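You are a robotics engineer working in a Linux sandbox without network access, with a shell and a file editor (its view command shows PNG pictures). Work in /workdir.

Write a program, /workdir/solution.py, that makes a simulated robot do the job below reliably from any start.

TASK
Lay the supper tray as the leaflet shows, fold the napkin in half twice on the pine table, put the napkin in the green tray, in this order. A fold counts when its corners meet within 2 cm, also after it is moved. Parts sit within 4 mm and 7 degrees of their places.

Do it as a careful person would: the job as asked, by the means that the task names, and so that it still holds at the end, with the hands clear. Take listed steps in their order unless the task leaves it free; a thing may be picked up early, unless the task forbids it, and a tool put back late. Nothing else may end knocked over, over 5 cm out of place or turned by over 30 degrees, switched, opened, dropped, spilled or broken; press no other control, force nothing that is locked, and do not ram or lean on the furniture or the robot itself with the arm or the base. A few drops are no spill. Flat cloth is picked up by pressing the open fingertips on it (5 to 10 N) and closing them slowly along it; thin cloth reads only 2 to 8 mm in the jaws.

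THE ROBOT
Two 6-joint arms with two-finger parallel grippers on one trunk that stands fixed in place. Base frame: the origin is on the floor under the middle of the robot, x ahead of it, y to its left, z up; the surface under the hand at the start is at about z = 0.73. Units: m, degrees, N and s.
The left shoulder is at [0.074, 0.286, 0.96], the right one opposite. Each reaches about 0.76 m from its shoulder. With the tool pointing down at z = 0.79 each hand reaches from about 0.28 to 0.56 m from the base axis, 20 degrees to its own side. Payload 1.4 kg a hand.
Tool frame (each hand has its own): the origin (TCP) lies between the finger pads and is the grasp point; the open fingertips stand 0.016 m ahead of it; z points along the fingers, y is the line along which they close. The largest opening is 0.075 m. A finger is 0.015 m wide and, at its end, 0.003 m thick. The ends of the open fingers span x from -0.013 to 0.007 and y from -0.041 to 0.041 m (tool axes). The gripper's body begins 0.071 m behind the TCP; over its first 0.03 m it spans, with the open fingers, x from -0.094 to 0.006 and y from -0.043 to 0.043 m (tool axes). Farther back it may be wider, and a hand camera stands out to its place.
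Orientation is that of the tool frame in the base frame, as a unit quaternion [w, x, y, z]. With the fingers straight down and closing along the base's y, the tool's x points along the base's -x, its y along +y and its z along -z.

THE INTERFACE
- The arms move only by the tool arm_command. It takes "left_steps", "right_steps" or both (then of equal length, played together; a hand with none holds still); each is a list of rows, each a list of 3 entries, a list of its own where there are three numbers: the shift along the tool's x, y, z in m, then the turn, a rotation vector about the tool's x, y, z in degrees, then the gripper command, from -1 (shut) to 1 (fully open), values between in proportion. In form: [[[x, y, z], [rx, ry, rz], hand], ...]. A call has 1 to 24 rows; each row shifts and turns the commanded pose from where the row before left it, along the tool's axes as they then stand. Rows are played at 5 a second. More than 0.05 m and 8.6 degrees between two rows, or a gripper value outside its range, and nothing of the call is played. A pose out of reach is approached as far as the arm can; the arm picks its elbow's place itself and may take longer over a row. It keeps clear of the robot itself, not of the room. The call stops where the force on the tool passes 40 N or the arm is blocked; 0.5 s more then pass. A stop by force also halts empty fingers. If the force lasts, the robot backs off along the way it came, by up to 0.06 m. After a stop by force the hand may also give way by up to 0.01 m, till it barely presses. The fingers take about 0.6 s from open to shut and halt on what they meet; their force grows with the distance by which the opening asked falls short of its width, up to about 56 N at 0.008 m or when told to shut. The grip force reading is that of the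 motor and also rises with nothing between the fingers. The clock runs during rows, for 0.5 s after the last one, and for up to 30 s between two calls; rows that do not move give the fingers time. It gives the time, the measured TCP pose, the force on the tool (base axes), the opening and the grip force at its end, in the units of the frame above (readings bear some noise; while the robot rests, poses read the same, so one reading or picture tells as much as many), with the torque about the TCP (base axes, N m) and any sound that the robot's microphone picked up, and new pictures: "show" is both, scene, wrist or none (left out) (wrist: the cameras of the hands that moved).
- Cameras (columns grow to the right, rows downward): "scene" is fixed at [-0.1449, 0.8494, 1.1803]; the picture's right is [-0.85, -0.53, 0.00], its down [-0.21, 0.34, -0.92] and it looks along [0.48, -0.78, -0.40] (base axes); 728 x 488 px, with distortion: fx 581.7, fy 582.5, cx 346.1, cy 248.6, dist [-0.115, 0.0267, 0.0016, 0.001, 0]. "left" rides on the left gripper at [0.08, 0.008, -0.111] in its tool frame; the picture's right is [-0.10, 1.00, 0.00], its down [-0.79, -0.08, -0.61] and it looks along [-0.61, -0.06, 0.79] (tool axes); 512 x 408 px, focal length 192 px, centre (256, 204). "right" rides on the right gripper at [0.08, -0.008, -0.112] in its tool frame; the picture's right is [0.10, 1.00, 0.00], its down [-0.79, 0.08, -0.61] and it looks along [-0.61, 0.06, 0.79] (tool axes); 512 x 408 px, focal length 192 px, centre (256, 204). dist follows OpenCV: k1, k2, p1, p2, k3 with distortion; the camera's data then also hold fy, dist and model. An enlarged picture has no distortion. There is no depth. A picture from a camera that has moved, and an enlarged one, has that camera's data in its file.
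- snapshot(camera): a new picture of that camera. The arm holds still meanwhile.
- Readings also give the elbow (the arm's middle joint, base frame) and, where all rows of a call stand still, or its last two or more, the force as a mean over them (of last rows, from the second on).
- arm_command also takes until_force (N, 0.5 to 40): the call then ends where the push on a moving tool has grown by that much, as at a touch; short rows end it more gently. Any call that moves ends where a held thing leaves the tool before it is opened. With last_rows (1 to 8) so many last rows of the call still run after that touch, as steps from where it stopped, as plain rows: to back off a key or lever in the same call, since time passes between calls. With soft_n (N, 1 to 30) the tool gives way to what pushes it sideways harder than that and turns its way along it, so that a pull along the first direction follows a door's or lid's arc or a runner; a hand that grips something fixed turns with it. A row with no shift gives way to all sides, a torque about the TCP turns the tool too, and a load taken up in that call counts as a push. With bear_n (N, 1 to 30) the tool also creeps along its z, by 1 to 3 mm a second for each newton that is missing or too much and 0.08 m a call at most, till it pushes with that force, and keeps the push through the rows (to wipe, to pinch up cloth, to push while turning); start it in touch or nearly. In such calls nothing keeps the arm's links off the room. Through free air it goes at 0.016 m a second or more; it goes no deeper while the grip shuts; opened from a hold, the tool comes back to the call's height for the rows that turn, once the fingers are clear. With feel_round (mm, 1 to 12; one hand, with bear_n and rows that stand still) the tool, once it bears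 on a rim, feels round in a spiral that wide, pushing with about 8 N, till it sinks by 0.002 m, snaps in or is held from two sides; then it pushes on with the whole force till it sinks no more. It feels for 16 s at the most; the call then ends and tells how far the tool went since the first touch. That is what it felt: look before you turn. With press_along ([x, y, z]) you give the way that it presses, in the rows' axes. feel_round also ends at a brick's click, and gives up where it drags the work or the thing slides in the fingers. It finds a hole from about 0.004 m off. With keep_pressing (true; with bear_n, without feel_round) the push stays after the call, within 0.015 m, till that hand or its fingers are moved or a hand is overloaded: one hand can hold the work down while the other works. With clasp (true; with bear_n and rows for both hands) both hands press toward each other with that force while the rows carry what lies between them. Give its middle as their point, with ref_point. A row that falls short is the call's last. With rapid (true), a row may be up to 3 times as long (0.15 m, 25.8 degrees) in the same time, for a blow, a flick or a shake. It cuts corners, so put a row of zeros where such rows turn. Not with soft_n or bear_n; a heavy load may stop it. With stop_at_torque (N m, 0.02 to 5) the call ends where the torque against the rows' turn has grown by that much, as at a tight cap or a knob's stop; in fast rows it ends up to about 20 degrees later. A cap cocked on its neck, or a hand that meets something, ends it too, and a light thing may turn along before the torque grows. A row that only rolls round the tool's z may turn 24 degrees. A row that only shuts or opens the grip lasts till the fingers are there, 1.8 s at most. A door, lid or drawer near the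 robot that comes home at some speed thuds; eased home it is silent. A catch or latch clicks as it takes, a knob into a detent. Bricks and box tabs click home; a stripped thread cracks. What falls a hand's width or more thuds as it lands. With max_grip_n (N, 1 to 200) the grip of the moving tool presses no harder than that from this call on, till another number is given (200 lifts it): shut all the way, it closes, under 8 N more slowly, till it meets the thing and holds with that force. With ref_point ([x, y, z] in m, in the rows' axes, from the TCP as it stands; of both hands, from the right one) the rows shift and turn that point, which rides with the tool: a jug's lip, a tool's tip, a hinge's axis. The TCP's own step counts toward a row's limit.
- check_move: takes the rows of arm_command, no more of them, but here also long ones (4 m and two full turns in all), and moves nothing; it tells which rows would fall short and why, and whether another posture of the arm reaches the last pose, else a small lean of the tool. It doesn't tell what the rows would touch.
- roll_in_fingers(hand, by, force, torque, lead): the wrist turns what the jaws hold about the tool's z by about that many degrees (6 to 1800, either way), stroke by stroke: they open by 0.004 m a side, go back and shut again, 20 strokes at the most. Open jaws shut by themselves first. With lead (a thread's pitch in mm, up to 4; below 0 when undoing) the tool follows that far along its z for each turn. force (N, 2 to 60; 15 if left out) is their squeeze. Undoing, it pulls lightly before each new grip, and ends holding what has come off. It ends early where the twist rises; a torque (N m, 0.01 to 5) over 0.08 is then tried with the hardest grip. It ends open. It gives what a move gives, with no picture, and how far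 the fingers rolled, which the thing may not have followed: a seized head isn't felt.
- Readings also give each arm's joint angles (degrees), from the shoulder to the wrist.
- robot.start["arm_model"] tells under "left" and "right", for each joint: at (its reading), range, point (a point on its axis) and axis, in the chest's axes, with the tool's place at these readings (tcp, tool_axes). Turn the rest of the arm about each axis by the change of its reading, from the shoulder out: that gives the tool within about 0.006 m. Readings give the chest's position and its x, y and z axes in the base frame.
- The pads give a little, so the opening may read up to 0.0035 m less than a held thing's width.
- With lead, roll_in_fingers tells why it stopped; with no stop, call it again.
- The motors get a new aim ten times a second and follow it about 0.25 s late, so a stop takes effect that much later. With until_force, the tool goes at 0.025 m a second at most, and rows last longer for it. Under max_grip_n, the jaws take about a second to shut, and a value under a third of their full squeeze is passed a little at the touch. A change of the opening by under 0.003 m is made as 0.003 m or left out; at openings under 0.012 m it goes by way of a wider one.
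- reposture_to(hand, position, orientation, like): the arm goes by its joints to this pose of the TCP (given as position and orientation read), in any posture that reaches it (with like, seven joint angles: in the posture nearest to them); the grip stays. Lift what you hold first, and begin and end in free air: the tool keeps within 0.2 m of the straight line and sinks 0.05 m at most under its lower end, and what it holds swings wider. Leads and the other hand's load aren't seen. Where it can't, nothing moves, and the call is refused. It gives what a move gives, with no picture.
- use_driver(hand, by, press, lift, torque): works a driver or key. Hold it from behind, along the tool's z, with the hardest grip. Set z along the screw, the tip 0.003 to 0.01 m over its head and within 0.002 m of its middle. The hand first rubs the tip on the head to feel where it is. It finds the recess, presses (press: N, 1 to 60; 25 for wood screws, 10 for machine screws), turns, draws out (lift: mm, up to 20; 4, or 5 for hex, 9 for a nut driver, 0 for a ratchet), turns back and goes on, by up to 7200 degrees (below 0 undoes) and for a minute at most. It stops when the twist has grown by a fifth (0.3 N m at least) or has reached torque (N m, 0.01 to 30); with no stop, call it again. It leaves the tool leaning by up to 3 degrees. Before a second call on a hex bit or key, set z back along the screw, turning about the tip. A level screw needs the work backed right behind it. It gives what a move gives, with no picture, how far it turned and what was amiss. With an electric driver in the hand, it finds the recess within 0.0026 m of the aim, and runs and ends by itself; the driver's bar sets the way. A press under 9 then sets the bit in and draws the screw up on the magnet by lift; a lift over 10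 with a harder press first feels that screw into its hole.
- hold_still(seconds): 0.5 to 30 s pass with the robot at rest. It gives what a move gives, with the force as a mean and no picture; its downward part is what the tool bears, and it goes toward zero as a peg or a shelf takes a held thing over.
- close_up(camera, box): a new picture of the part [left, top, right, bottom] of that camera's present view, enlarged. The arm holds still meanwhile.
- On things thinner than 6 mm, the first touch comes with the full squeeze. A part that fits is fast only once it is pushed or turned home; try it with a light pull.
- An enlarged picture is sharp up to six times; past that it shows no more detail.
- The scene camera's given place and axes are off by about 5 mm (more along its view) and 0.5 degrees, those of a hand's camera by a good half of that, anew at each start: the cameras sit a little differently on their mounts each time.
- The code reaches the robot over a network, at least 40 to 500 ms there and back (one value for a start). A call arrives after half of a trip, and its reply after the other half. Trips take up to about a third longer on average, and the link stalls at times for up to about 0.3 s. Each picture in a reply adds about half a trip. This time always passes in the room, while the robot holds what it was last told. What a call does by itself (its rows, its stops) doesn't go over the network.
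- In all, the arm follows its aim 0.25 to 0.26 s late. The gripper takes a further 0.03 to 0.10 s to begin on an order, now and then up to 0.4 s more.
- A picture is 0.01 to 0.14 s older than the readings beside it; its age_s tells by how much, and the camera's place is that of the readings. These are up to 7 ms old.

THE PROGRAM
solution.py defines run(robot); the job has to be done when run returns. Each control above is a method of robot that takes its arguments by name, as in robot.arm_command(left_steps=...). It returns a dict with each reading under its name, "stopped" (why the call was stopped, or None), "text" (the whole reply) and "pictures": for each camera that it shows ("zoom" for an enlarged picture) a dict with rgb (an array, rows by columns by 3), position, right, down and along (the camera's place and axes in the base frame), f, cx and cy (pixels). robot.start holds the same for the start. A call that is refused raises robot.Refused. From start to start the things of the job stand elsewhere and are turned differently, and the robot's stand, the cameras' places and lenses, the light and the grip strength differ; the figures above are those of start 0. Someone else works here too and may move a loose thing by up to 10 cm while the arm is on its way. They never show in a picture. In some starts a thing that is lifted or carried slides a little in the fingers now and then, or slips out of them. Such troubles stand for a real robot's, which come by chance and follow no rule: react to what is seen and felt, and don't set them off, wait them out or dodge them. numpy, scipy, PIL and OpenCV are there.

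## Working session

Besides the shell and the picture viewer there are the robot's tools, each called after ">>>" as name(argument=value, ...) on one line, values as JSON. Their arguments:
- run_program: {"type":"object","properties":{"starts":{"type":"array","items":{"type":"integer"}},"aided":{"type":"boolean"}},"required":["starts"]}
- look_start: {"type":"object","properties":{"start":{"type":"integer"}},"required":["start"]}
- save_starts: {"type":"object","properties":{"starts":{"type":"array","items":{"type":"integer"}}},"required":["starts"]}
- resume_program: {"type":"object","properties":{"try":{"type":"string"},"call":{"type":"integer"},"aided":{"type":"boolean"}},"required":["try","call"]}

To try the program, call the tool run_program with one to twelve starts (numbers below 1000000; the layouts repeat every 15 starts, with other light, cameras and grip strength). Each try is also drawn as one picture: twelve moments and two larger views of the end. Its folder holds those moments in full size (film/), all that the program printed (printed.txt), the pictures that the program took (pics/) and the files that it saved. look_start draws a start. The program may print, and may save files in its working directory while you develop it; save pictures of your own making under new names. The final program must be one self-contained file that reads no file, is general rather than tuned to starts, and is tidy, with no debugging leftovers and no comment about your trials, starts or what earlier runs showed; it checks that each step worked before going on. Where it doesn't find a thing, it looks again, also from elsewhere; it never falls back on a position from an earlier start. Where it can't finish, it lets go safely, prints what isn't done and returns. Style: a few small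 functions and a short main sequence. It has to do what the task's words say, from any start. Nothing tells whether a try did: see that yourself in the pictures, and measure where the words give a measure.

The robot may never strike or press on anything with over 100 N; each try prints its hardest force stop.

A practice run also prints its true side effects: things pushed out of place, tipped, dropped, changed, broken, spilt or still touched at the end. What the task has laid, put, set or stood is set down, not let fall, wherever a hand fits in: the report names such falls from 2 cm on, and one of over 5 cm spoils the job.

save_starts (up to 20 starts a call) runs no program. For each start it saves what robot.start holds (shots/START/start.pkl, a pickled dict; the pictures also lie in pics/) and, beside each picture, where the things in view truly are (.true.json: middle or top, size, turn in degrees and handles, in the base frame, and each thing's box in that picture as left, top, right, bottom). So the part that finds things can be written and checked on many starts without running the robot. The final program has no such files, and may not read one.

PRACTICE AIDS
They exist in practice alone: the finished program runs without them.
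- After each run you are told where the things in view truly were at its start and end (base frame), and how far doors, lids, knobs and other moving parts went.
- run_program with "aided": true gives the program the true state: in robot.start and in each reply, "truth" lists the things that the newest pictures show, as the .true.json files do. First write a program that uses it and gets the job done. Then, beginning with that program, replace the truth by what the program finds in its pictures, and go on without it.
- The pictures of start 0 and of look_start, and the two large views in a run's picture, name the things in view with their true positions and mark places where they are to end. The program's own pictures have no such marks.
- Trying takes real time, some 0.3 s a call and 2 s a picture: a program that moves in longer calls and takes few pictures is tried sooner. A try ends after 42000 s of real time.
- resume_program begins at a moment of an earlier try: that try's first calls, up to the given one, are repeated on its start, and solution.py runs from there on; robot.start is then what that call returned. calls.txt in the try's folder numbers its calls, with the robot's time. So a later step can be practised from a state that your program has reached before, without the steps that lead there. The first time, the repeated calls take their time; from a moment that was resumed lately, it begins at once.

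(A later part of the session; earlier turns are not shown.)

```bash
cd /workdir; diff solution.py dev/final_128.py && echo same; wc -l src/*.py
```

```text
same
  190 src/a_base.py
  148 src/b_models.py
  307 src/c_seeing.py
  103 src/d_moving.py
  107 src/e_survey.py
  194 src/f_finding.py
  183 src/g_laying.py
  125 src/h_touch.py
  186 src/i_napkin.py
  391 src/j_folding.py
   70 src/k_main.py
 2004 total
```

```bash
cd /workdir; cat src/j_folding.py src/k_main.py
```

```text
# ---------------------------------------------------------------- folding the napkin

GATHERING = 0.049    # the opening from which the jaws gather the first fold
INSET = 0.016        # how far from the napkin's sides they do so


def extent(values):
    if len(values) < 10:
        raise Failed("the napkin's edge is not in sight")
    return np.quantile(values, (0.002, 0.998))


def ends_of(view, frame, height=0.0):
    """Where the napkin begins and ends along this frame's y axis."""
    x, y = cloth_points(from_above(view, TABLE + height), frame).T
    TRACE("NOTE ends", np.round(extent(y[np.abs(x) < 0.02]) * 1e3))  # DEV
    return extent(y[np.abs(x) < 0.02])


def end_of_strip(view, frame, side):
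    """How far the middle of the strip's left (1) or right (-1) end lies from this frame's origin."""
    x, y = cloth_points(from_above(view), frame).T
    edge = extent(y[np.abs(x) < 0.02])[int(side > 0)]
    near, far = extent(x[np.abs(y - edge + side * 0.025) < 0.01])
    middle = (2 * (min(near, far - 0.148) + NAPKIN / 4) + far - NAPKIN / 4) / 3    # the far hem is seen at a slant
    TRACE("NOTE end", round(middle * 1e3), round(edge * 1e3))  # DEV
    return np.array([np.clip(middle, -0.02, 0.02), edge, 0])


def side_of(view, frame):
    """Of the napkin's side at this frame's origin: where it begins and ends along x, and where it lies along y."""
    masks = from_above(view)
    masks["cloth"] = ndimage.binary_dilation(masks["cloth"], iterations=7, mask=masks["pale"])    # seen flat, it pales
    x, y = cloth_points(masks, frame).T
    outward = y * view.arm.side
    near, far = extent(x[(outward < -0.02) & (outward > -0.06)])
    TRACE("side", view.arm.hand, round(near * 1e3), round(far * 1e3))  # DEV
    return near, far, view.arm.side * extent(outward[np.abs(x) < 0.03])[1]


def from_side(arm, frame, spot):
    """The tool's pose at this spot when it faces the napkin's side as squarely as the arm's reach allows."""
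    for yaw in (90, 83, 76):
        with contextlib.suppress(Failed):
            choices = [frame[:3, :3] @ pointing(-arm.side * yaw, tilt) for tilt in range(5, 41, 5)]
            return tips_at(spot, reaching(arm, [spot, spot + HOVER * UP], choices, GATHERING))
    raise Failed("the napkin is out of reach")


def aim_at_middle(arms, frame, biases):
    """The hands' poses on the middles of the napkin's two sides, and how much of each side's length is in rucks."""
    sides = {arm: frame @ pose((0, arm.side * NAPKIN / 2, 0)) for arm in arms}
    targets = {arm: from_side(arm, frame, apply(sides[arm], (0, -arm.side * INSET, CLOTH))) for arm in arms}
    rucks = {}
    for (arm, view), bias in zip(hover(targets, GATHERING).items(), biases):
        near, far, edge = side_of(view, sides[arm])
        if abs(edge) > 0.025 or abs(near + far) > 0.06:
            spread_napkin(arms, rucked=True)
            raise Failed("the napkin's side is not where it was seen")
        spot = apply(sides[arm], ((near + far) / 2 + bias, edge - arm.side * INSET, CLOTH))
        targets[arm] = from_side(arm, frame, spot)
        rucks[arm] = NAPKIN - (far - near)
    return targets, rucks


def pinch_ridge(frame, targets):
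    """Pinch up a ridge across the napkin; how much farther ahead than it should each side then begins and ends."""
    press(targets, 9)
    for arm in targets:
        feel_height(arm, CLOTH)
    rub(targets, 0.018)
    TRACE("napkin", "gathered")  # DEV
    ease_off(targets, 0.005, 0.011)
    reply = shut(list(targets), 0.009, show="wrist")
    TRACE("napkin", "pinched")  # DEV
    sides = [side_of(look(arm, reply), pose(tip(arm) + arm.side * INSET * frame[:3, 1], frame[:3, :3]))[:2]
             for arm in targets]
    return np.subtract(sides, (0.015 - NAPKIN / 2, NAPKIN / 2 - 0.021)).T


def take_by_middle(arms):
    """Spread the napkin and pinch up its middle line, one hand at each side; its frame and the hands' poses."""
    biases = np.zeros(2)
    for leeway in np.linspace(0, 0.005, 9):    # each try leaves a crease
        frame = spread_napkin(arms, rucked=leeway > 0)
        targets, rucks = aim_at_middle(arms, frame, biases)
        rucked = {arm: targets[arm] for arm in arms if not -0.018 < rucks[arm] < 0.01 + 4 * leeway}
        if not rucked:
            short, skews = pinch_ridge(frame, targets)
            # Where much of a side's near half seems to be missing, the green tray hides it.
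            even = max([np.ptp([*skews, 0]), *short[short < 0.045]]) < 0.0095 + leeway
            if even and all(0.0004 < arm.opening < 0.004 for arm in arms):
                return frame, targets
            biases = np.clip(biases + 0.004 * np.sign(skews) * (np.abs(skews) > 0.008), -0.005, 0.005)
        print("Trying the first fold again:", "the napkin is rucked" if rucked else "its middle line was missed")
        smooth(rucked or targets)
    raise Failed("the fingers do not get hold of the napkin's middle line")


def rub(targets, opening):
    """Slowly close or open the fingers while they press at these poses."""
    stroke({arm: [(target, width, arm.load) for width in np.linspace(arm.asked, opening, 7)[1:]]
            for arm, target in targets.items()})


def smooth(targets):
    """Draw a ridge flat by opening the fingers while they press on either side of it."""
    grip(list(targets), 0.032)
    press(targets, 9)
    rub(targets, WIDE)
    TRACE("napkin", "smoothed")  # DEV
    ease_off(targets, 0.01, 0.03, HOVER)


def place_for_strip(arm):
    """Where the napkin is to lie after its first fold: beyond the tray, its left end in easy reach of this arm."""
    def strain(middles, yaw):
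        wrist = middles + (apply(flat_pose(0, 0, 0, yaw), (-0.085, 0.14, 0)) - arm.chain.points[0])[:2]
        too_far = np.maximum(np.linalg.norm(wrist, axis=1) - 0.455, 0)
        return (0.0004 * yaw) ** 2 + 0.015 * (middles[:, 1] - wish[1, 3]) ** 2 + 0.013 * too_far ** 2

    gaps = {"green tray": 0.05, "tray": 0.022, "stand": 0.025, "leaflet": 0.005}
    wish = flat_pose(arm.estimate.get("tray")[0] + 0.22, -0.125)
    return free_place(arm.estimate, (0.1, NAPKIN / 2), gaps, wish, strain)[0]


def fold_across(arms):
    """The first fold: lift the napkin by its middle line and lay it down with both halves trailing."""
    estimate, place = arms[0].estimate, place_for_strip(arms[1])
    TRACE("NOTE strip", np.round(place[:2, 3] - [estimate.get("tray")[0], 0], 3), round(yaw_of(place[:3, 0])))  # DEV
    frame, targets = take_by_middle(arms)
    axes = {arm: frame[:3, :3].T @ targets[arm][:3, :3] for arm in arms}
    half = np.linalg.norm(tip(arms[0]) - tip(arms[1])) / 2 + 0.001
    hem = apply(place, np.linspace((0.1, -half, 0.005), (0.1, half, 0.005), 9))
    run = np.clip(min(box_gaps(estimate, hem + 0.05 * UP, ["leaflet"]).min() - 0.045,
                      0.66 - np.linalg.norm((hem[0] - arms[1].chain.points[0])[:2])), 0, 0.04)
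    TRACE("NOTE strip", "run", round(run * 1e3))  # DEV

    def station(arm, base, x, height, lean):
        point = apply(base, (x, arm.side * half, height))
        leans = sorted(range(0, 61, 5), key=lambda other: abs(other - lean))
        return tips_at(point, reaching(arm, [point], [base[:3, :3] @ leaned(axes[arm], AHEAD, a) for a in leans], 0))

    move({arm: [shifted(arm.tool(), 0.04 * UP), station(arm, frame, 0, 0.175, 10),
                station(arm, place, 0.1 + run, 0.17, 40)] for arm in arms}, step=0.02)
    check_held(arms)
    # On this arc the cloth stays taut, so its hems trail and can't buckle under.
    way = [(0.095 + run, 0.15, 40), (0.0, 0.128, 40), (-0.052, 0.085, 35), (-0.078, 0.035, 25), (-0.09, 0.012, 25)]
    move({arm: [station(arm, place, *stop) for stop in way] for arm in arms}, step=0.02)
    check_held(arms)
    move({arm: [shifted(arm.tool(), (-0.002, 0, 0.004))] for arm in arms}, opening=0.016)
    move({arm: [shifted(arm.tool(), by) for by in ((-0.006, 0, 0.025), (0, 0, 0.075))] for arm in arms}, step=0.015)
    expect_napkin(arms, place[:3, 3])


def layer_left(arm, end):
    """Whether cloth still lies flat beyond the outer finger, which then has taken the top layer alone."""
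    beyond = np.abs((GRID - tip(arm)[:2]) @ end[:2, :2] - (0.015, 0.021)) < (0.01, 0.007)
    return from_above(glance(arm))["cloth"][beyond.all(axis=2)].mean() > 0.5


def scoop_end(arm, end):
    """Gather both layers at this frame's origin: one finger holds them down, the other sweeps in from the table.

    It tells the hand's axes, and the frame of the strip's end as it was last seen.
    """
    wide, narrow, force, depth = 0.052, 0.022, 6, 0.044
    axes = reaching(arm, [apply(end, (0, -0.02, height)) for height in (0, HOVER)],
                    [end[:3, :3] @ pointing(0, tilt) for tilt in range(20, 36, 2)], wide)

    def sweep(opening):
        rolled = leaned(axes, -end[:3, 1], np.degrees(step / opening))
        return finger_at(apply(end, (0, -depth, 2 * CLOTH)), rolled, -end[:3, 1], opening)

    # A thin hold means that the cloth slid away under the inner finger, so that finger is then set lower.
    for step, thinnest, straight_hem in ((0.002, 0.00205, 1), (0.001, 0.0018, 0), (0.0014, 0.0014, 0)):
        end = end @ pose(end_of_strip(hover({arm: sweep(wide)}, wide)[arm], end, 1) * (straight_hem, 1, 1))
        press({arm: sweep(wide)}, force)
        feel_height(arm, CLOTH)
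        TRACE("tips", arm)  # DEV
        stroke({arm: [(sweep(opening), opening, force) for opening in np.linspace(wide, narrow, 8)[1:]]})
        ease_off({arm: advanced(arm.tool(), 0.3 * difference(arm.tool(), sweep(narrow)))}, 0.004, 0.008)
        TRACE("tips", arm)  # DEV
        shut([arm], 0.007, -0.011 * end[:3, 1] - 0.004 * UP)
        for _ in range(3):
            if arm.opening > 0.004:    # the hem stands across the jaws; it turns when they move off it
                grip([arm], 0.018, 2)
                steer({arm: shifted(arm.tool(), 0.006 * end[:3, 0])})
                shut([arm], 0.007, -0.005 * end[:3, 1] - 0.002 * UP)
                thinnest = min(thinnest, 0.0018)
                TRACE("NOTE unjam", round(arm.opening * 1e3, 1))  # DEV
        TRACE("tips", arm)  # DEV
        TRACE("picture0", arm)  # DEV
        TRACE("napkin", "scooped")  # DEV
        if thinnest < arm.opening < 0.004 and not layer_left(arm, end):
            return axes, end
        grip([arm], narrow, 2)
        move({arm: [shifted(arm.tool(), HOVER * UP)]}, step=0.012)
    raise Failed("the fingers do not hold the two layers neatly")


def find_folded(arms, shares, within):
    """The frame of the napkin, which should be folded to these shares of its depth and width."""
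    corners, model = find_napkin(arms)[0], SQUARE * (*shares, 0) * NAPKIN / 2
    frame = frame_of(corners, model)
    if np.linalg.norm(corners - apply(frame, model), axis=1).max() > within:
        raise Failed("the napkin's corners do not meet")
    return frame


def crease(arm, edge, spots, yaw, opening):
    """Press the fold at this frame's origin flat, with the fingertips at these spots."""
    def target(x, y):
        point = apply(edge, (x, y, 3 * CLOTH))
        choices = [edge[:3, :3] @ pointing(yaw, tilt) for tilt in (10, 15, 20, 25, 30, 35, 5)]
        return {arm: tips_at(point, reaching(arm, [point, point + HOVER * UP], choices, opening))}

    edge = edge @ pose(ends_of(hover(target(0, -0.02), opening)[arm], edge, 0.008)[1] * LEFT)
    for spot in spots:
        move({arm: [shifted(target(*spot)[arm], 0.04 * UP)]})
        press(target(*spot), 8)
        ease_off(target(*spot), 0.01, 0.025, 0.04)


def stripe_gaps(view, end):
    """Where along this frame's x axis the stripe next to the napkin's open end is covered or bent."""
    x, y = ((GRID[from_above(view, TABLE + 4 * CLOTH)["white"]] - end[:2, 3]) @ end[:2, :2]).T
    bins, lines = np.linspace(-0.06, 0.06, 16), []
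    for skew in np.arange(-0.25, 0.26, 0.05):
        cells = np.histogram2d(x, y - skew * x, (bins, np.linspace(0.018, 0.066, 13)))[0]
        lines += list((cells[:, 1:] + cells[:, :-1]).T > 0)
    return bins[1:][~max(lines, key=np.sum)] - 0.004


def lay_wings(arm, end):
    """Where a corner of the top layer stays turned back, hook a finger under it and tip it over; the end's frame."""
    arc = np.array([(0.03, 0.105, 0.06), (0.03, 0.105, 0.011), (0.04, 0.062, 0.01), (0.045, 0.055, 0.022),
                    (0.047, 0.04, 0.029), (0.05, 0.02, 0.022), (0.05, 0.005, 0.012), (0.05, -0.02, 0.011),
                    (0.05, -0.02, 0.06)])
    choices = [leaned(pointing(0, tilt), -LEFT, lean) for lean in (20, 10, 0) for tilt in (20, 15, 25, 30, 10, 35, 5)]
    side = 0
    for _ in range(4):
        above = apply(end, (0, 0.04, 0.04))
        axes = reaching(arm, [above + HOVER * UP], [end[:3, :3] @ pointing(0, tilt) for tilt in (20, 25, 30)], 0.016)
        view = look(arm, move({arm: [tips_at(above + HOVER * UP, axes)]}, opening=0.016, show="wrist"))
        end = end @ pose(ends_of(view, end)[0] * LEFT)
        gaps = stripe_gaps(view, end)
        TRACE("NOTE gaps", np.round(gaps * 1e3))  # DEV
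        TRACE("napkin", "wings")  # DEV
        if not len(gaps):
            break
        side = -side if side and np.ptp(gaps) > 0.06 else np.copysign(1, gaps.mean())
        points = apply(end, arc * (side, 1, 1))
        axes = reaching(arm, points, [end[:3, :3] @ choice for choice in choices], 0)
        skim(arm, [tips_at(point, axes) for point in points], 0.0)
    return end


def press_corner(arm, end):
    """Stroke the outermost corner out and press it down, as it may have been bent."""
    points = apply(end, [(0.035, 0.055, 0.05), (0.035, 0.055, 0.011), (0.063, 0.022, 0.01)])
    axes = reaching(arm, points, [end[:3, :3] @ pointing(0, tilt) for tilt in (20, 15, 25, 30, 10, 35, 5)], 0.028)
    skim(arm, [tips_at(point, axes) for point in points], 0.028)
    target = tips_at(points[-1] - 0.007 * UP, axes)
    stroke({arm: [(target, arm.asked, force) for force in (0, 3, 6, 8, 8)]})
    ease_off({arm: target}, 0.01, 0.025, HOVER)


def fold_along(arms):
    """The second fold: roll the strip's left end over to its right end, low above the cloth, and stroke it out."""
    left, right = arms
    strip = find_folded(arms, (0.48, 1), 0.02)
    TRACE("napkin", "FOLD1")  # DEV
    move({left: [lookout(0.3, 0.2, 1.02, -10, 15)]})
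    # Left round, the first fold is a stiff tube that would wind up instead of bending over.
    first_fold = strip @ flat_pose(-0.24 * NAPKIN, 0.08, 0, 90)
    crease(right, first_fold, [(x, -0.012) for x in (-0.05, -0.03, 0.03, 0.05)], -90, 0.04)
    TRACE("napkin", "pressed")  # DEV
    axes, taken = scoop_end(right, strip @ pose(NAPKIN / 2 * LEFT))
    beyond, end = (tip(right) - taken[:3, 3]) @ strip[:3, 0], strip @ pose(-NAPKIN / 2 * LEFT)
    last = reaching(right, [apply(end, (0, y, 0.01)) for y in (-0.02, 0.04)],
                    [end[:3, :3] @ pointing(0, tilt) for tilt in (20, 25, 30, 15)], 0.016)

    def station(y, height):
        point, share = apply(end, (beyond + 0.001, y, height)), np.interp(y, (0.12, 0.25), (1, 0))
        return tips_at(point, reaching(right, [point], [turn(share * turn_of(last @ axes.T)) @ axes], 0))

    way = [(0.279, 0.034), (0.244, 0.052), (0.14, 0.052), (0.08, 0.045)]
    for stops in (way, way[-1:], way[-1:]):
        reply = move({right: [station(*stop) for stop in stops]}, step=0.012, show="wrist")
        check_held([right])
        slid = end_of_strip(look(right, reply), end, -1)
        end = end @ pose(slid)
        if slid[1] > -0.012:
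            break
    # The farther the other end has slid toward the hand, the more cloth hangs beyond the jaws.
    surplus = np.clip(NAPKIN - 0.011 - (taken - end)[:3, 3] @ strip[:3, 1], 0, 0.015)
    TRACE("NOTE surplus", round(surplus * 1e3, 1))  # DEV
    move({right: [station(0.0465 + surplus, 0.045), station(0.0345 + surplus, 0.018)]}, step=0.012)
    TRACE("napkin", "down")  # DEV
    move({right: [station(0.0325 + surplus, 0.013)]}, step=0.006, opening=0.016)
    move({right: [station(-0.0225, 0.011), station(-0.0225, 0.06)]}, step=0.012)
    end = lay_wings(right, end)
    press_corner(right, end)
    expect_napkin(arms, apply(end, (0, NAPKIN / 4, 0)))
    TRACE("scene", apply(end, (0, 0.08, 0)), 0.14)  # DEV


def take_by_fold(arm, edge):
    """Slide one finger under the fold at this frame's origin and shut the other on it; the hand's tilt."""
    wide, lift, outward = 0.04, 0.027, edge[:3, 1]
    axes = reaching(arm, [apply(edge, (0, y, z)) for y, z in ((-0.03, 0.02), (0, 0.02), (0, 0.02 + HOVER))],
                    [edge[:3, :3] @ leaned(pointing(0, tilt), -LEFT, lean)
                     for lean in (58, 52, 45) for tilt in np.arange(5, 41, 2.5)], wide)

    def below(y, height=0.002, opening=wide, flatter=0):
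        return finger_at(apply(edge, (0, y, height)), leaned(axes, -outward, flatter), outward, opening)

    more = next((more for more in (8, 4) if ease_of(arm, below(-0.008, lift, 0, more), 0) > 0.7), 0)
    TRACE("NOTE more", more)  # DEV
    # A thin hold has only the outer layer. A fold that has no overhang gets one when its foot is pushed in.
    for depth, thinnest in ((0.019, 0.00185), (0.029, 0.0016), (0.036, 0.001)):
        fold = ends_of(hover({arm: below(0.012)}, wide)[arm], edge, 0.008)[1]
        if abs(fold) > 0.03:
            raise Failed("the fold is not where it was seen")
        press({arm: below(fold + 0.01)}, 2.5)
        felt = (arm.tool() - below(0))[2, 3]
        stroke({arm: [(below(fold + y, felt + 0.002), wide, 0.3) for y in np.linspace(0.01, -depth - 0.003, 6)]})
        TRACE("drift", "under", {arm: below(fold - depth, felt + 0.002)})  # DEV
        TRACE("tips", arm)  # DEV
        # The better the jaws are in line with the cloth, the less they roll its outer layer round the fold.
        rows = [(0.008, wide, more / 2)] + [(lift - 0.3 * width, width, more) for width in np.linspace(wide, 0, 7)]
        stroke({arm: [(below(fold - depth, felt + height, width, flatter), width, 0)
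                      for height, width, flatter in rows]})
        TRACE("tips", arm)  # DEV
        TRACE("HELD", round(arm.opening * 1e3, 1))  # DEV
        TRACE("napkin", "held")  # DEV
        if arm.opening > thinnest:
            return np.degrees(np.arcsin(edge[:3, 0] @ axes[:, 2]))
        grip([arm], wide, 2)
        move({arm: [below(fold + 0.015, felt + lift)]}, step=0.015)
    raise Failed("the fingers do not get hold of the fold")


def draw_into_tray(arm, tilt):
    """Draw the napkin over the green tray's rim, its open end trailing, and lay it down inside."""
    green = arm.estimate.where("green tray")

    def station(y, height, lean):
        for ahead, back, raised in itertools.product((0, 0.01, 0.025), range(0, 41, 8), (0, 12, 24)):
            axes = green[:3, :3] @ leaned(pointing(0, tilt - back), -LEFT, lean - raised)
            target = tips_at(apply(green, (ahead, y, height)), axes)
            if ease_of(arm, target, 0.016) > 0.6 and allowed(arm, [shifted(target, -0.005 * AHEAD)], arm.asked):
                TRACE("station", ahead, back, raised)  # DEV
                return target
        raise Failed("the green tray is out of reach")

    move({arm: [shifted(arm.tool(), (0, 0.02, 0.03))]}, step=0.012)
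    for stop in [(-0.17, 0.075, 42), (-0.07, 0.065, 42), (0, 0.055, 42), (0.066, 0.04, 30), (0.07, 0.025, 25)]:
        move({arm: [station(*stop)]}, step=0.016)
        check_held([arm])
    TRACE("scene", tip(arm) - (0, 0.06, 0.02), 0.17)  # DEV
    TRACE("napkin", "carried")  # DEV
    grip([arm], 0.016, 2)
    for stop in [(0.1, 0.07, 25), (0.08, 0.13, 12)]:
        move({arm: [station(*stop)]}, step=0.02)


def put_away(arms):
    """Crease the napkin's last fold, take it there and put it in the green tray."""
    left, right = arms
    edge = find_folded(arms, (0.48, 0.51), 0.027) @ pose(NAPKIN / 4 * LEFT)
    TRACE("napkin", "FOLD2")  # DEV
    crease(right, edge, [(x, -0.02) for x in (0.04, -0.04, 0)], 0, 0.014)    # so that it can't roll when it is gripped
    TRACE("napkin", "creased")  # DEV
    if np.linalg.norm((edge[:3, 3] - left.chain.points[0])[:2]) > 0.655:    # too far for the left hand
        spot = apply(edge, (0, -0.025, 2 * CLOTH))
        pull({right: [(spot, spot + 0.06 * edge[:3, 1])]})
        edge = edge @ pose(0.06 * LEFT)
        TRACE("napkin", "drawn")  # DEV
    move({right: [shifted(right.tool(), (-0.035, 0, 0.065)), lookout(0.33, -0.33, 0.95, 20, 5)]})
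    TRACE("scene", edge[:3, 3], 0.12)  # DEV
    draw_into_tray(left, take_by_fold(left, edge))
    inside = np.abs(cloth_points(overview(arms), left.estimate.where("green tray"))).max(axis=1) < GREEN_HALF + 0.01
    TRACE("NOTE inside", round(inside.mean(), 3), len(inside))  # DEV
    TRACE("scene", left.estimate.get("green tray")[:3], 0.14)  # DEV
    TRACE("napkin", "TRAY")  # DEV
    if inside.mean() < 0.95:
        raise Failed("the napkin is not inside the green tray")


# ---------------------------------------------------------------- the job

def leave_cloth(arms):
    """Open the fingers and raise the hands that are near the table."""
    rows = {}
    for arm in arms:
        if tip(arm)[2] < CLEAR:
            arm.load, eased = 0.0, advanced(arm.aim, difference(arm.aim, arm.reading) / 2)
            rows[arm] = [(eased, arm.asked)] + [(shifted(arm.reading, height * UP), max(arm.asked, 0.02))
                                                for height in (0.003, 0.006, 0.02, 0.04, 0.06)]
    if rows:
        play(rows)


def attempt(step, arms):
    """Do a step with the napkin, and try again if it fails."""
    for tries_left in reversed(range(4)):
        try:
            return step(arms)
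        except Failed as trouble:
            leave_cloth(arms)
            if not tries_left:
                raise
            print(f"Trying again: {trouble}")


def lay_tray(arms):
    left, right = arms
    move({left: [lookout(0.33, 0.4, 0.93, 0)]})
    search(right, list(VESSELS))
    for name in VESSELS:
        lay(right, name, seen=True)
    travel(right, shifted(right.tool(), HOVER * UP), WIDE)
    expect_napkin(arms, sum(left.estimate.get(name)[:3] for name in TRAYS) / 2 + 0.12 * AHEAD)
    attempt(make_room, arms)
    attempt(spread_napkin, arms)    # it may cover a chopstick
    move({left: [shifted(left.tool(), 0.05 * LEFT), lookout(0.33, 0.4, 0.93, 0)]})
    for name in STICKS:
        lay(right, name)
    for tries in range(6):
        square_sticks(right, seen=tries > 0)
        wrong = misplaced(right, min(0.0034 + 0.0002 * tries, 0.004))
        TRACE("final", right)  # DEV
        if not wrong:
            return
        for name in wrong:
            if tries % 3 == 2 or not in_place(right.estimate, name, 0.0034, across=0.5):
                # Close up, a chopstick is seen at a slant, so part of its offset along its length would come again.
                along = offset_of(right.estimate, name)[1, 3]
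                lay(right, name, True, np.clip(-0.6 * along, -0.0025, 0.0025) * (name in STICKS and abs(along) < 0.008))
    raise Failed(f"the {wrong[0]} is not in its place")


def run(robot):
    estimate = Estimate()
    arms = [Arm(robot, hand, estimate) for hand in HANDS]
    TRACE("arms", arms)  # DEV
    undone = ["laying the tray", "the first fold", "the second fold", "putting the napkin in the green tray"]
    try:
        survey(arms)
        lay_tray(arms)
        for step in (fold_across, fold_along, put_away):
            undone.pop(0)
            attempt(step, arms)
    except (Failed, robot.Refused) as trouble:
        print(f"Not done: {', '.join(undone)} ({trouble})")
        TRACE("why")  # DEV
        for arm in arms:
            with contextlib.suppress(robot.Refused):
                let_go(arm)
```

```bash
cd /workdir/dev; cat build.py; echo ------; cat v47.py; echo ------; cat e47.py; echo ------; cat x.sh; echo -----; cat t166.py; echo ----; cat t138.py; ls /workdir; ls /workdir/* -d | head
```

```text
"""build.py final | build.py a.py+b.py+.. [RUN:CALL ...] -> solution.py ; RUN:CALL embeds the state after that call (resume(r) restores it)"""
import sys,glob,pickle,zlib,base64,numpy as np
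src=''.join(open(f).read() for f in sorted(glob.glob('/workdir/src/*.py')))
a=sys.argv[1:]
if a==['final']: out=''.join(l for l in src.splitlines(True) if not l.rstrip().endswith('# DEV')).rstrip()+'\n'
else:
    out=src+open('/workdir/dev/head.py').read(); B={}
    for x in a[1:]:
        run,call=x.split(':'); log=pickle.load(open('/workdir/runs/%s/log.pkl'%run.replace('_','_start'),'rb')); call=int(call)
        s={k:v for k,v in log[0][2].items() if k not in('truth','text')}
        s['pictures']={c:{**p,'rgb':np.zeros_like(p['rgb'])} for c,p in s['pictures'].items()}
        T={}
        for e in log[:call+1]:
            for t in e[2].get('truth') or []: T[t['name']]=t
        r=[e[2] for e in log[:call+1] if 'left_position' in e[2]][-1]
        B[int(run.split('_')[1])]=(list(r['left_position'])+list(r['right_position']),base64.b64encode(zlib.compress(pickle.dumps((s,log[call+1][3],T)))).decode())
    out+='\nBLOBS=%r\n'%B
    if a: out+=''.join(open('/workdir/dev/'+f).read() for f in a[0].split('+'))
compile(out,'solution.py','exec'); open('/workdir/solution.py','w').write(out); print(len(out.splitlines()),'lines')
------
"""sets up e47 for RUN_START ...: resume just before the first scoop"""
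import sys,re,subprocess
V={};S=[]
for run in sys.argv[1:]:
    t=open('/workdir/runs/%s/out.txt'%run.replace('_','_start')).read(); t=t[:t.index('napkin pressed')]
    i=t.rindex('napkin FOLD1'); V[int(run[4:])]=eval(re.findall(r'corners (\[\[.*?\]\])',t[:i])[-1])
    S.append('%s:%s'%(run,re.findall(r'\n#(\d+) t=',t)[-1]))
print(S); subprocess.run(['/workdir/dev/x.sh','e47.py',repr(V),*S])
------
def main(r):
    arms, k = resume(r); left, right = arms
    corners = np.c_[A(V[k]) / 1e3, [TABLE] * 4]
    strip = frame_of(corners, SQUARE * (0.48, 1, 0) * NAPKIN / 2)
    G = globals(); old = G['find_folded'], G['crease']
    G.update(find_folded=lambda *a: strip, crease=lambda *a: None)
    fold_along(arms)
    G.update(find_folded=old[0], crease=old[1])
    edge = find_folded(arms, (0.48, 0.51), 0.05) @ pose(NAPKIN / 4 * LEFT)
    TRACE('napkin', 'FOLD2')
------
#!/bin/bash
# x.sh exp.py 'V-dict' states...
echo "V = $2" > /workdir/dev/v.py; e=$1; shift; shift; python3 /workdir/dev/build.py $e+v.py "$@"
-----
import glob,re,sys,itertools,numpy as np
np.set_printoptions(linewidth=200,suppress=True,precision=1)
R=[];N=[]
D=lambda q:max(np.linalg.norm(q[i]-q[j]) for i,j in itertools.combinations(range(4),2))
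runs=list(map(int,sys.argv[1:]))
for f in sorted(glob.glob('/workdir/runs/*_start*/out.txt')):
    run=int(f.split('/')[-2][:3])
    if run not in runs: continue
    t=open(f,errors='ignore').read(); s=int(f.split('start')[1].split('/')[0])
    g=lambda k,t=t:[np.array(eval(x))*1e3 for x in re.findall(r'napkin %s (\[\[.*\]\])'%k,t)]
    if not g('TRAY') or not g('pressed'): continue
    a=g('pressed')[0]; b=g('FOLD2')[0]; c=g('creased')[0]; h=g('held')[-1]; q=g('TRAY')[-1]
    if D(b)>27: continue
    y=(a[1]+a[2]-a[0]-a[3])[:2]; y/=np.linalg.norm(y); M=np.array([[y[1],-y[0]],y])
    yaw=np.radians(float(re.findall(r'green tray .* at \[(.*?)\] \[(.*?)\]',t)[-1][1].split()[2])); Mg=np.array([[np.cos(yaw),np.sin(yaw)],[-np.sin(yaw),np.cos(yaw)]])
    def parts(p,M):
        p=p[:,:2]@M.T; return np.r_[(p[1]+p[2]-p[0]-p[3])/2,p[3]-p[0],p[2]-p[1]]
    tz=[float(x)*1e3-730 for x in re.findall(r'napkin (?:FOLD2|creased) \[\[.*\]\] (\S+)',t)[:2]]
    R.append(np.r_[parts(b,M),parts(c,M),parts(h,M),parts(q,Mg),D(b),D(c),D(q),tz,q[:,2].max()-736]); N.append('%d_%d'%(run,s))
R=np.array(R); print(len(R)); print('        top x  y | c3-c0 x y | c2-c1 x y')
for k,n in enumerate(('FOLD2','creased','held','end')): print(n,np.median(R[:,6*k:6*k+6],0),'sd',R[:,6*k:6*k+6].std(0))
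for k,n in enumerate(('crease','grip','carry')): d=R[:,6*k+6:6*k+12]-R[:,6*k:6*k+6]; print('d',n,d.mean(0),'sd',d.std(0))
print('tz',R[:,27:29].mean(0),R[:,27:29].std(0))
X=np.c_[np.ones(len(R)),R[:,1],R[:,27]-R[:,27].mean()]; d=R[:,7]-R[:,1]; w=np.linalg.lstsq(X,d,rcond=None)[0]; print('crease slide ~ 1,oF2,tz',w.round(2).tolist(),(d-X@w).std())
for r,n in zip(R,N):
    if r[26]>=18: print(n,'L%d'%(int(n[4:])%15),'D',r[24:27],'F2',r[:6],'end',r[18:24],'z',r[29])
----
import glob,re,sys,itertools,numpy as np,collections
runs=[int(a) for a in sys.argv[1:]] or (100,105,106,115)
R=[]
for f in sorted(glob.glob('/workdir/runs/*_start*/out.txt')):
    run=int(f.split('/')[-2][:3])
    if run not in runs: continue
    t=open(f,errors='ignore').read(); s=int(f.split('start')[1].split('/')[0])
    g=lambda k,t=t:[np.array(eval(x))*1e3 for x in re.findall(r'napkin %s (\[\[.*\]\])'%k,t)]
    if not g('FOLD2') or not g('pressed'): continue
    seg=t[t.index('napkin pressed'):t.index('napkin FOLD2')]
    a=g('pressed')[0]; b=g('FOLD2')[-1]; q=(g('TRAY') or g('FOLD2'))[-1]
    y=(a[1]+a[2]-a[0]-a[3])[:2]; y/=np.linalg.norm(y); M=np.array([[y[1],-y[0]],y])
    rel=((b-b[3])[:3,:2]@M.T).ravel()
    D=lambda q:max(np.linalg.norm(q[i]-q[j]) for i,j in itertools.combinations(range(4),2))
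    h=re.findall(r'HELD \[([\d.]+)\] \[(.*?)\]',seg); sur=re.findall(r'surplus (\S+)',seg)
    print('%d_%d L%-2d F2 %2.0f end %2.0f'%(run,s,s%15,D(b),D(q)),'c0 (%3.0f %3.0f) c1 (%3.0f %3.0f) c2 (%3.0f %3.0f)'%tuple(rel),'slide %2.0f'%((g('scooped')[-1]-a)[[0,3],:2]@y).mean(),'sur',*sur,' '.join('%s@%s'%x for x in h))
    if D(b)<24: R.append(rel)
print(len(R),np.mean(R,0).round(1),np.std(R,0).round(1))
__pycache__
dev
pics
runs
shots
solution.py
src
start0
/workdir/__pycache__
/workdir/dev
/workdir/pics
/workdir/runs
/workdir/shots
/workdir/solution.py
/workdir/src
/workdir/start0
```

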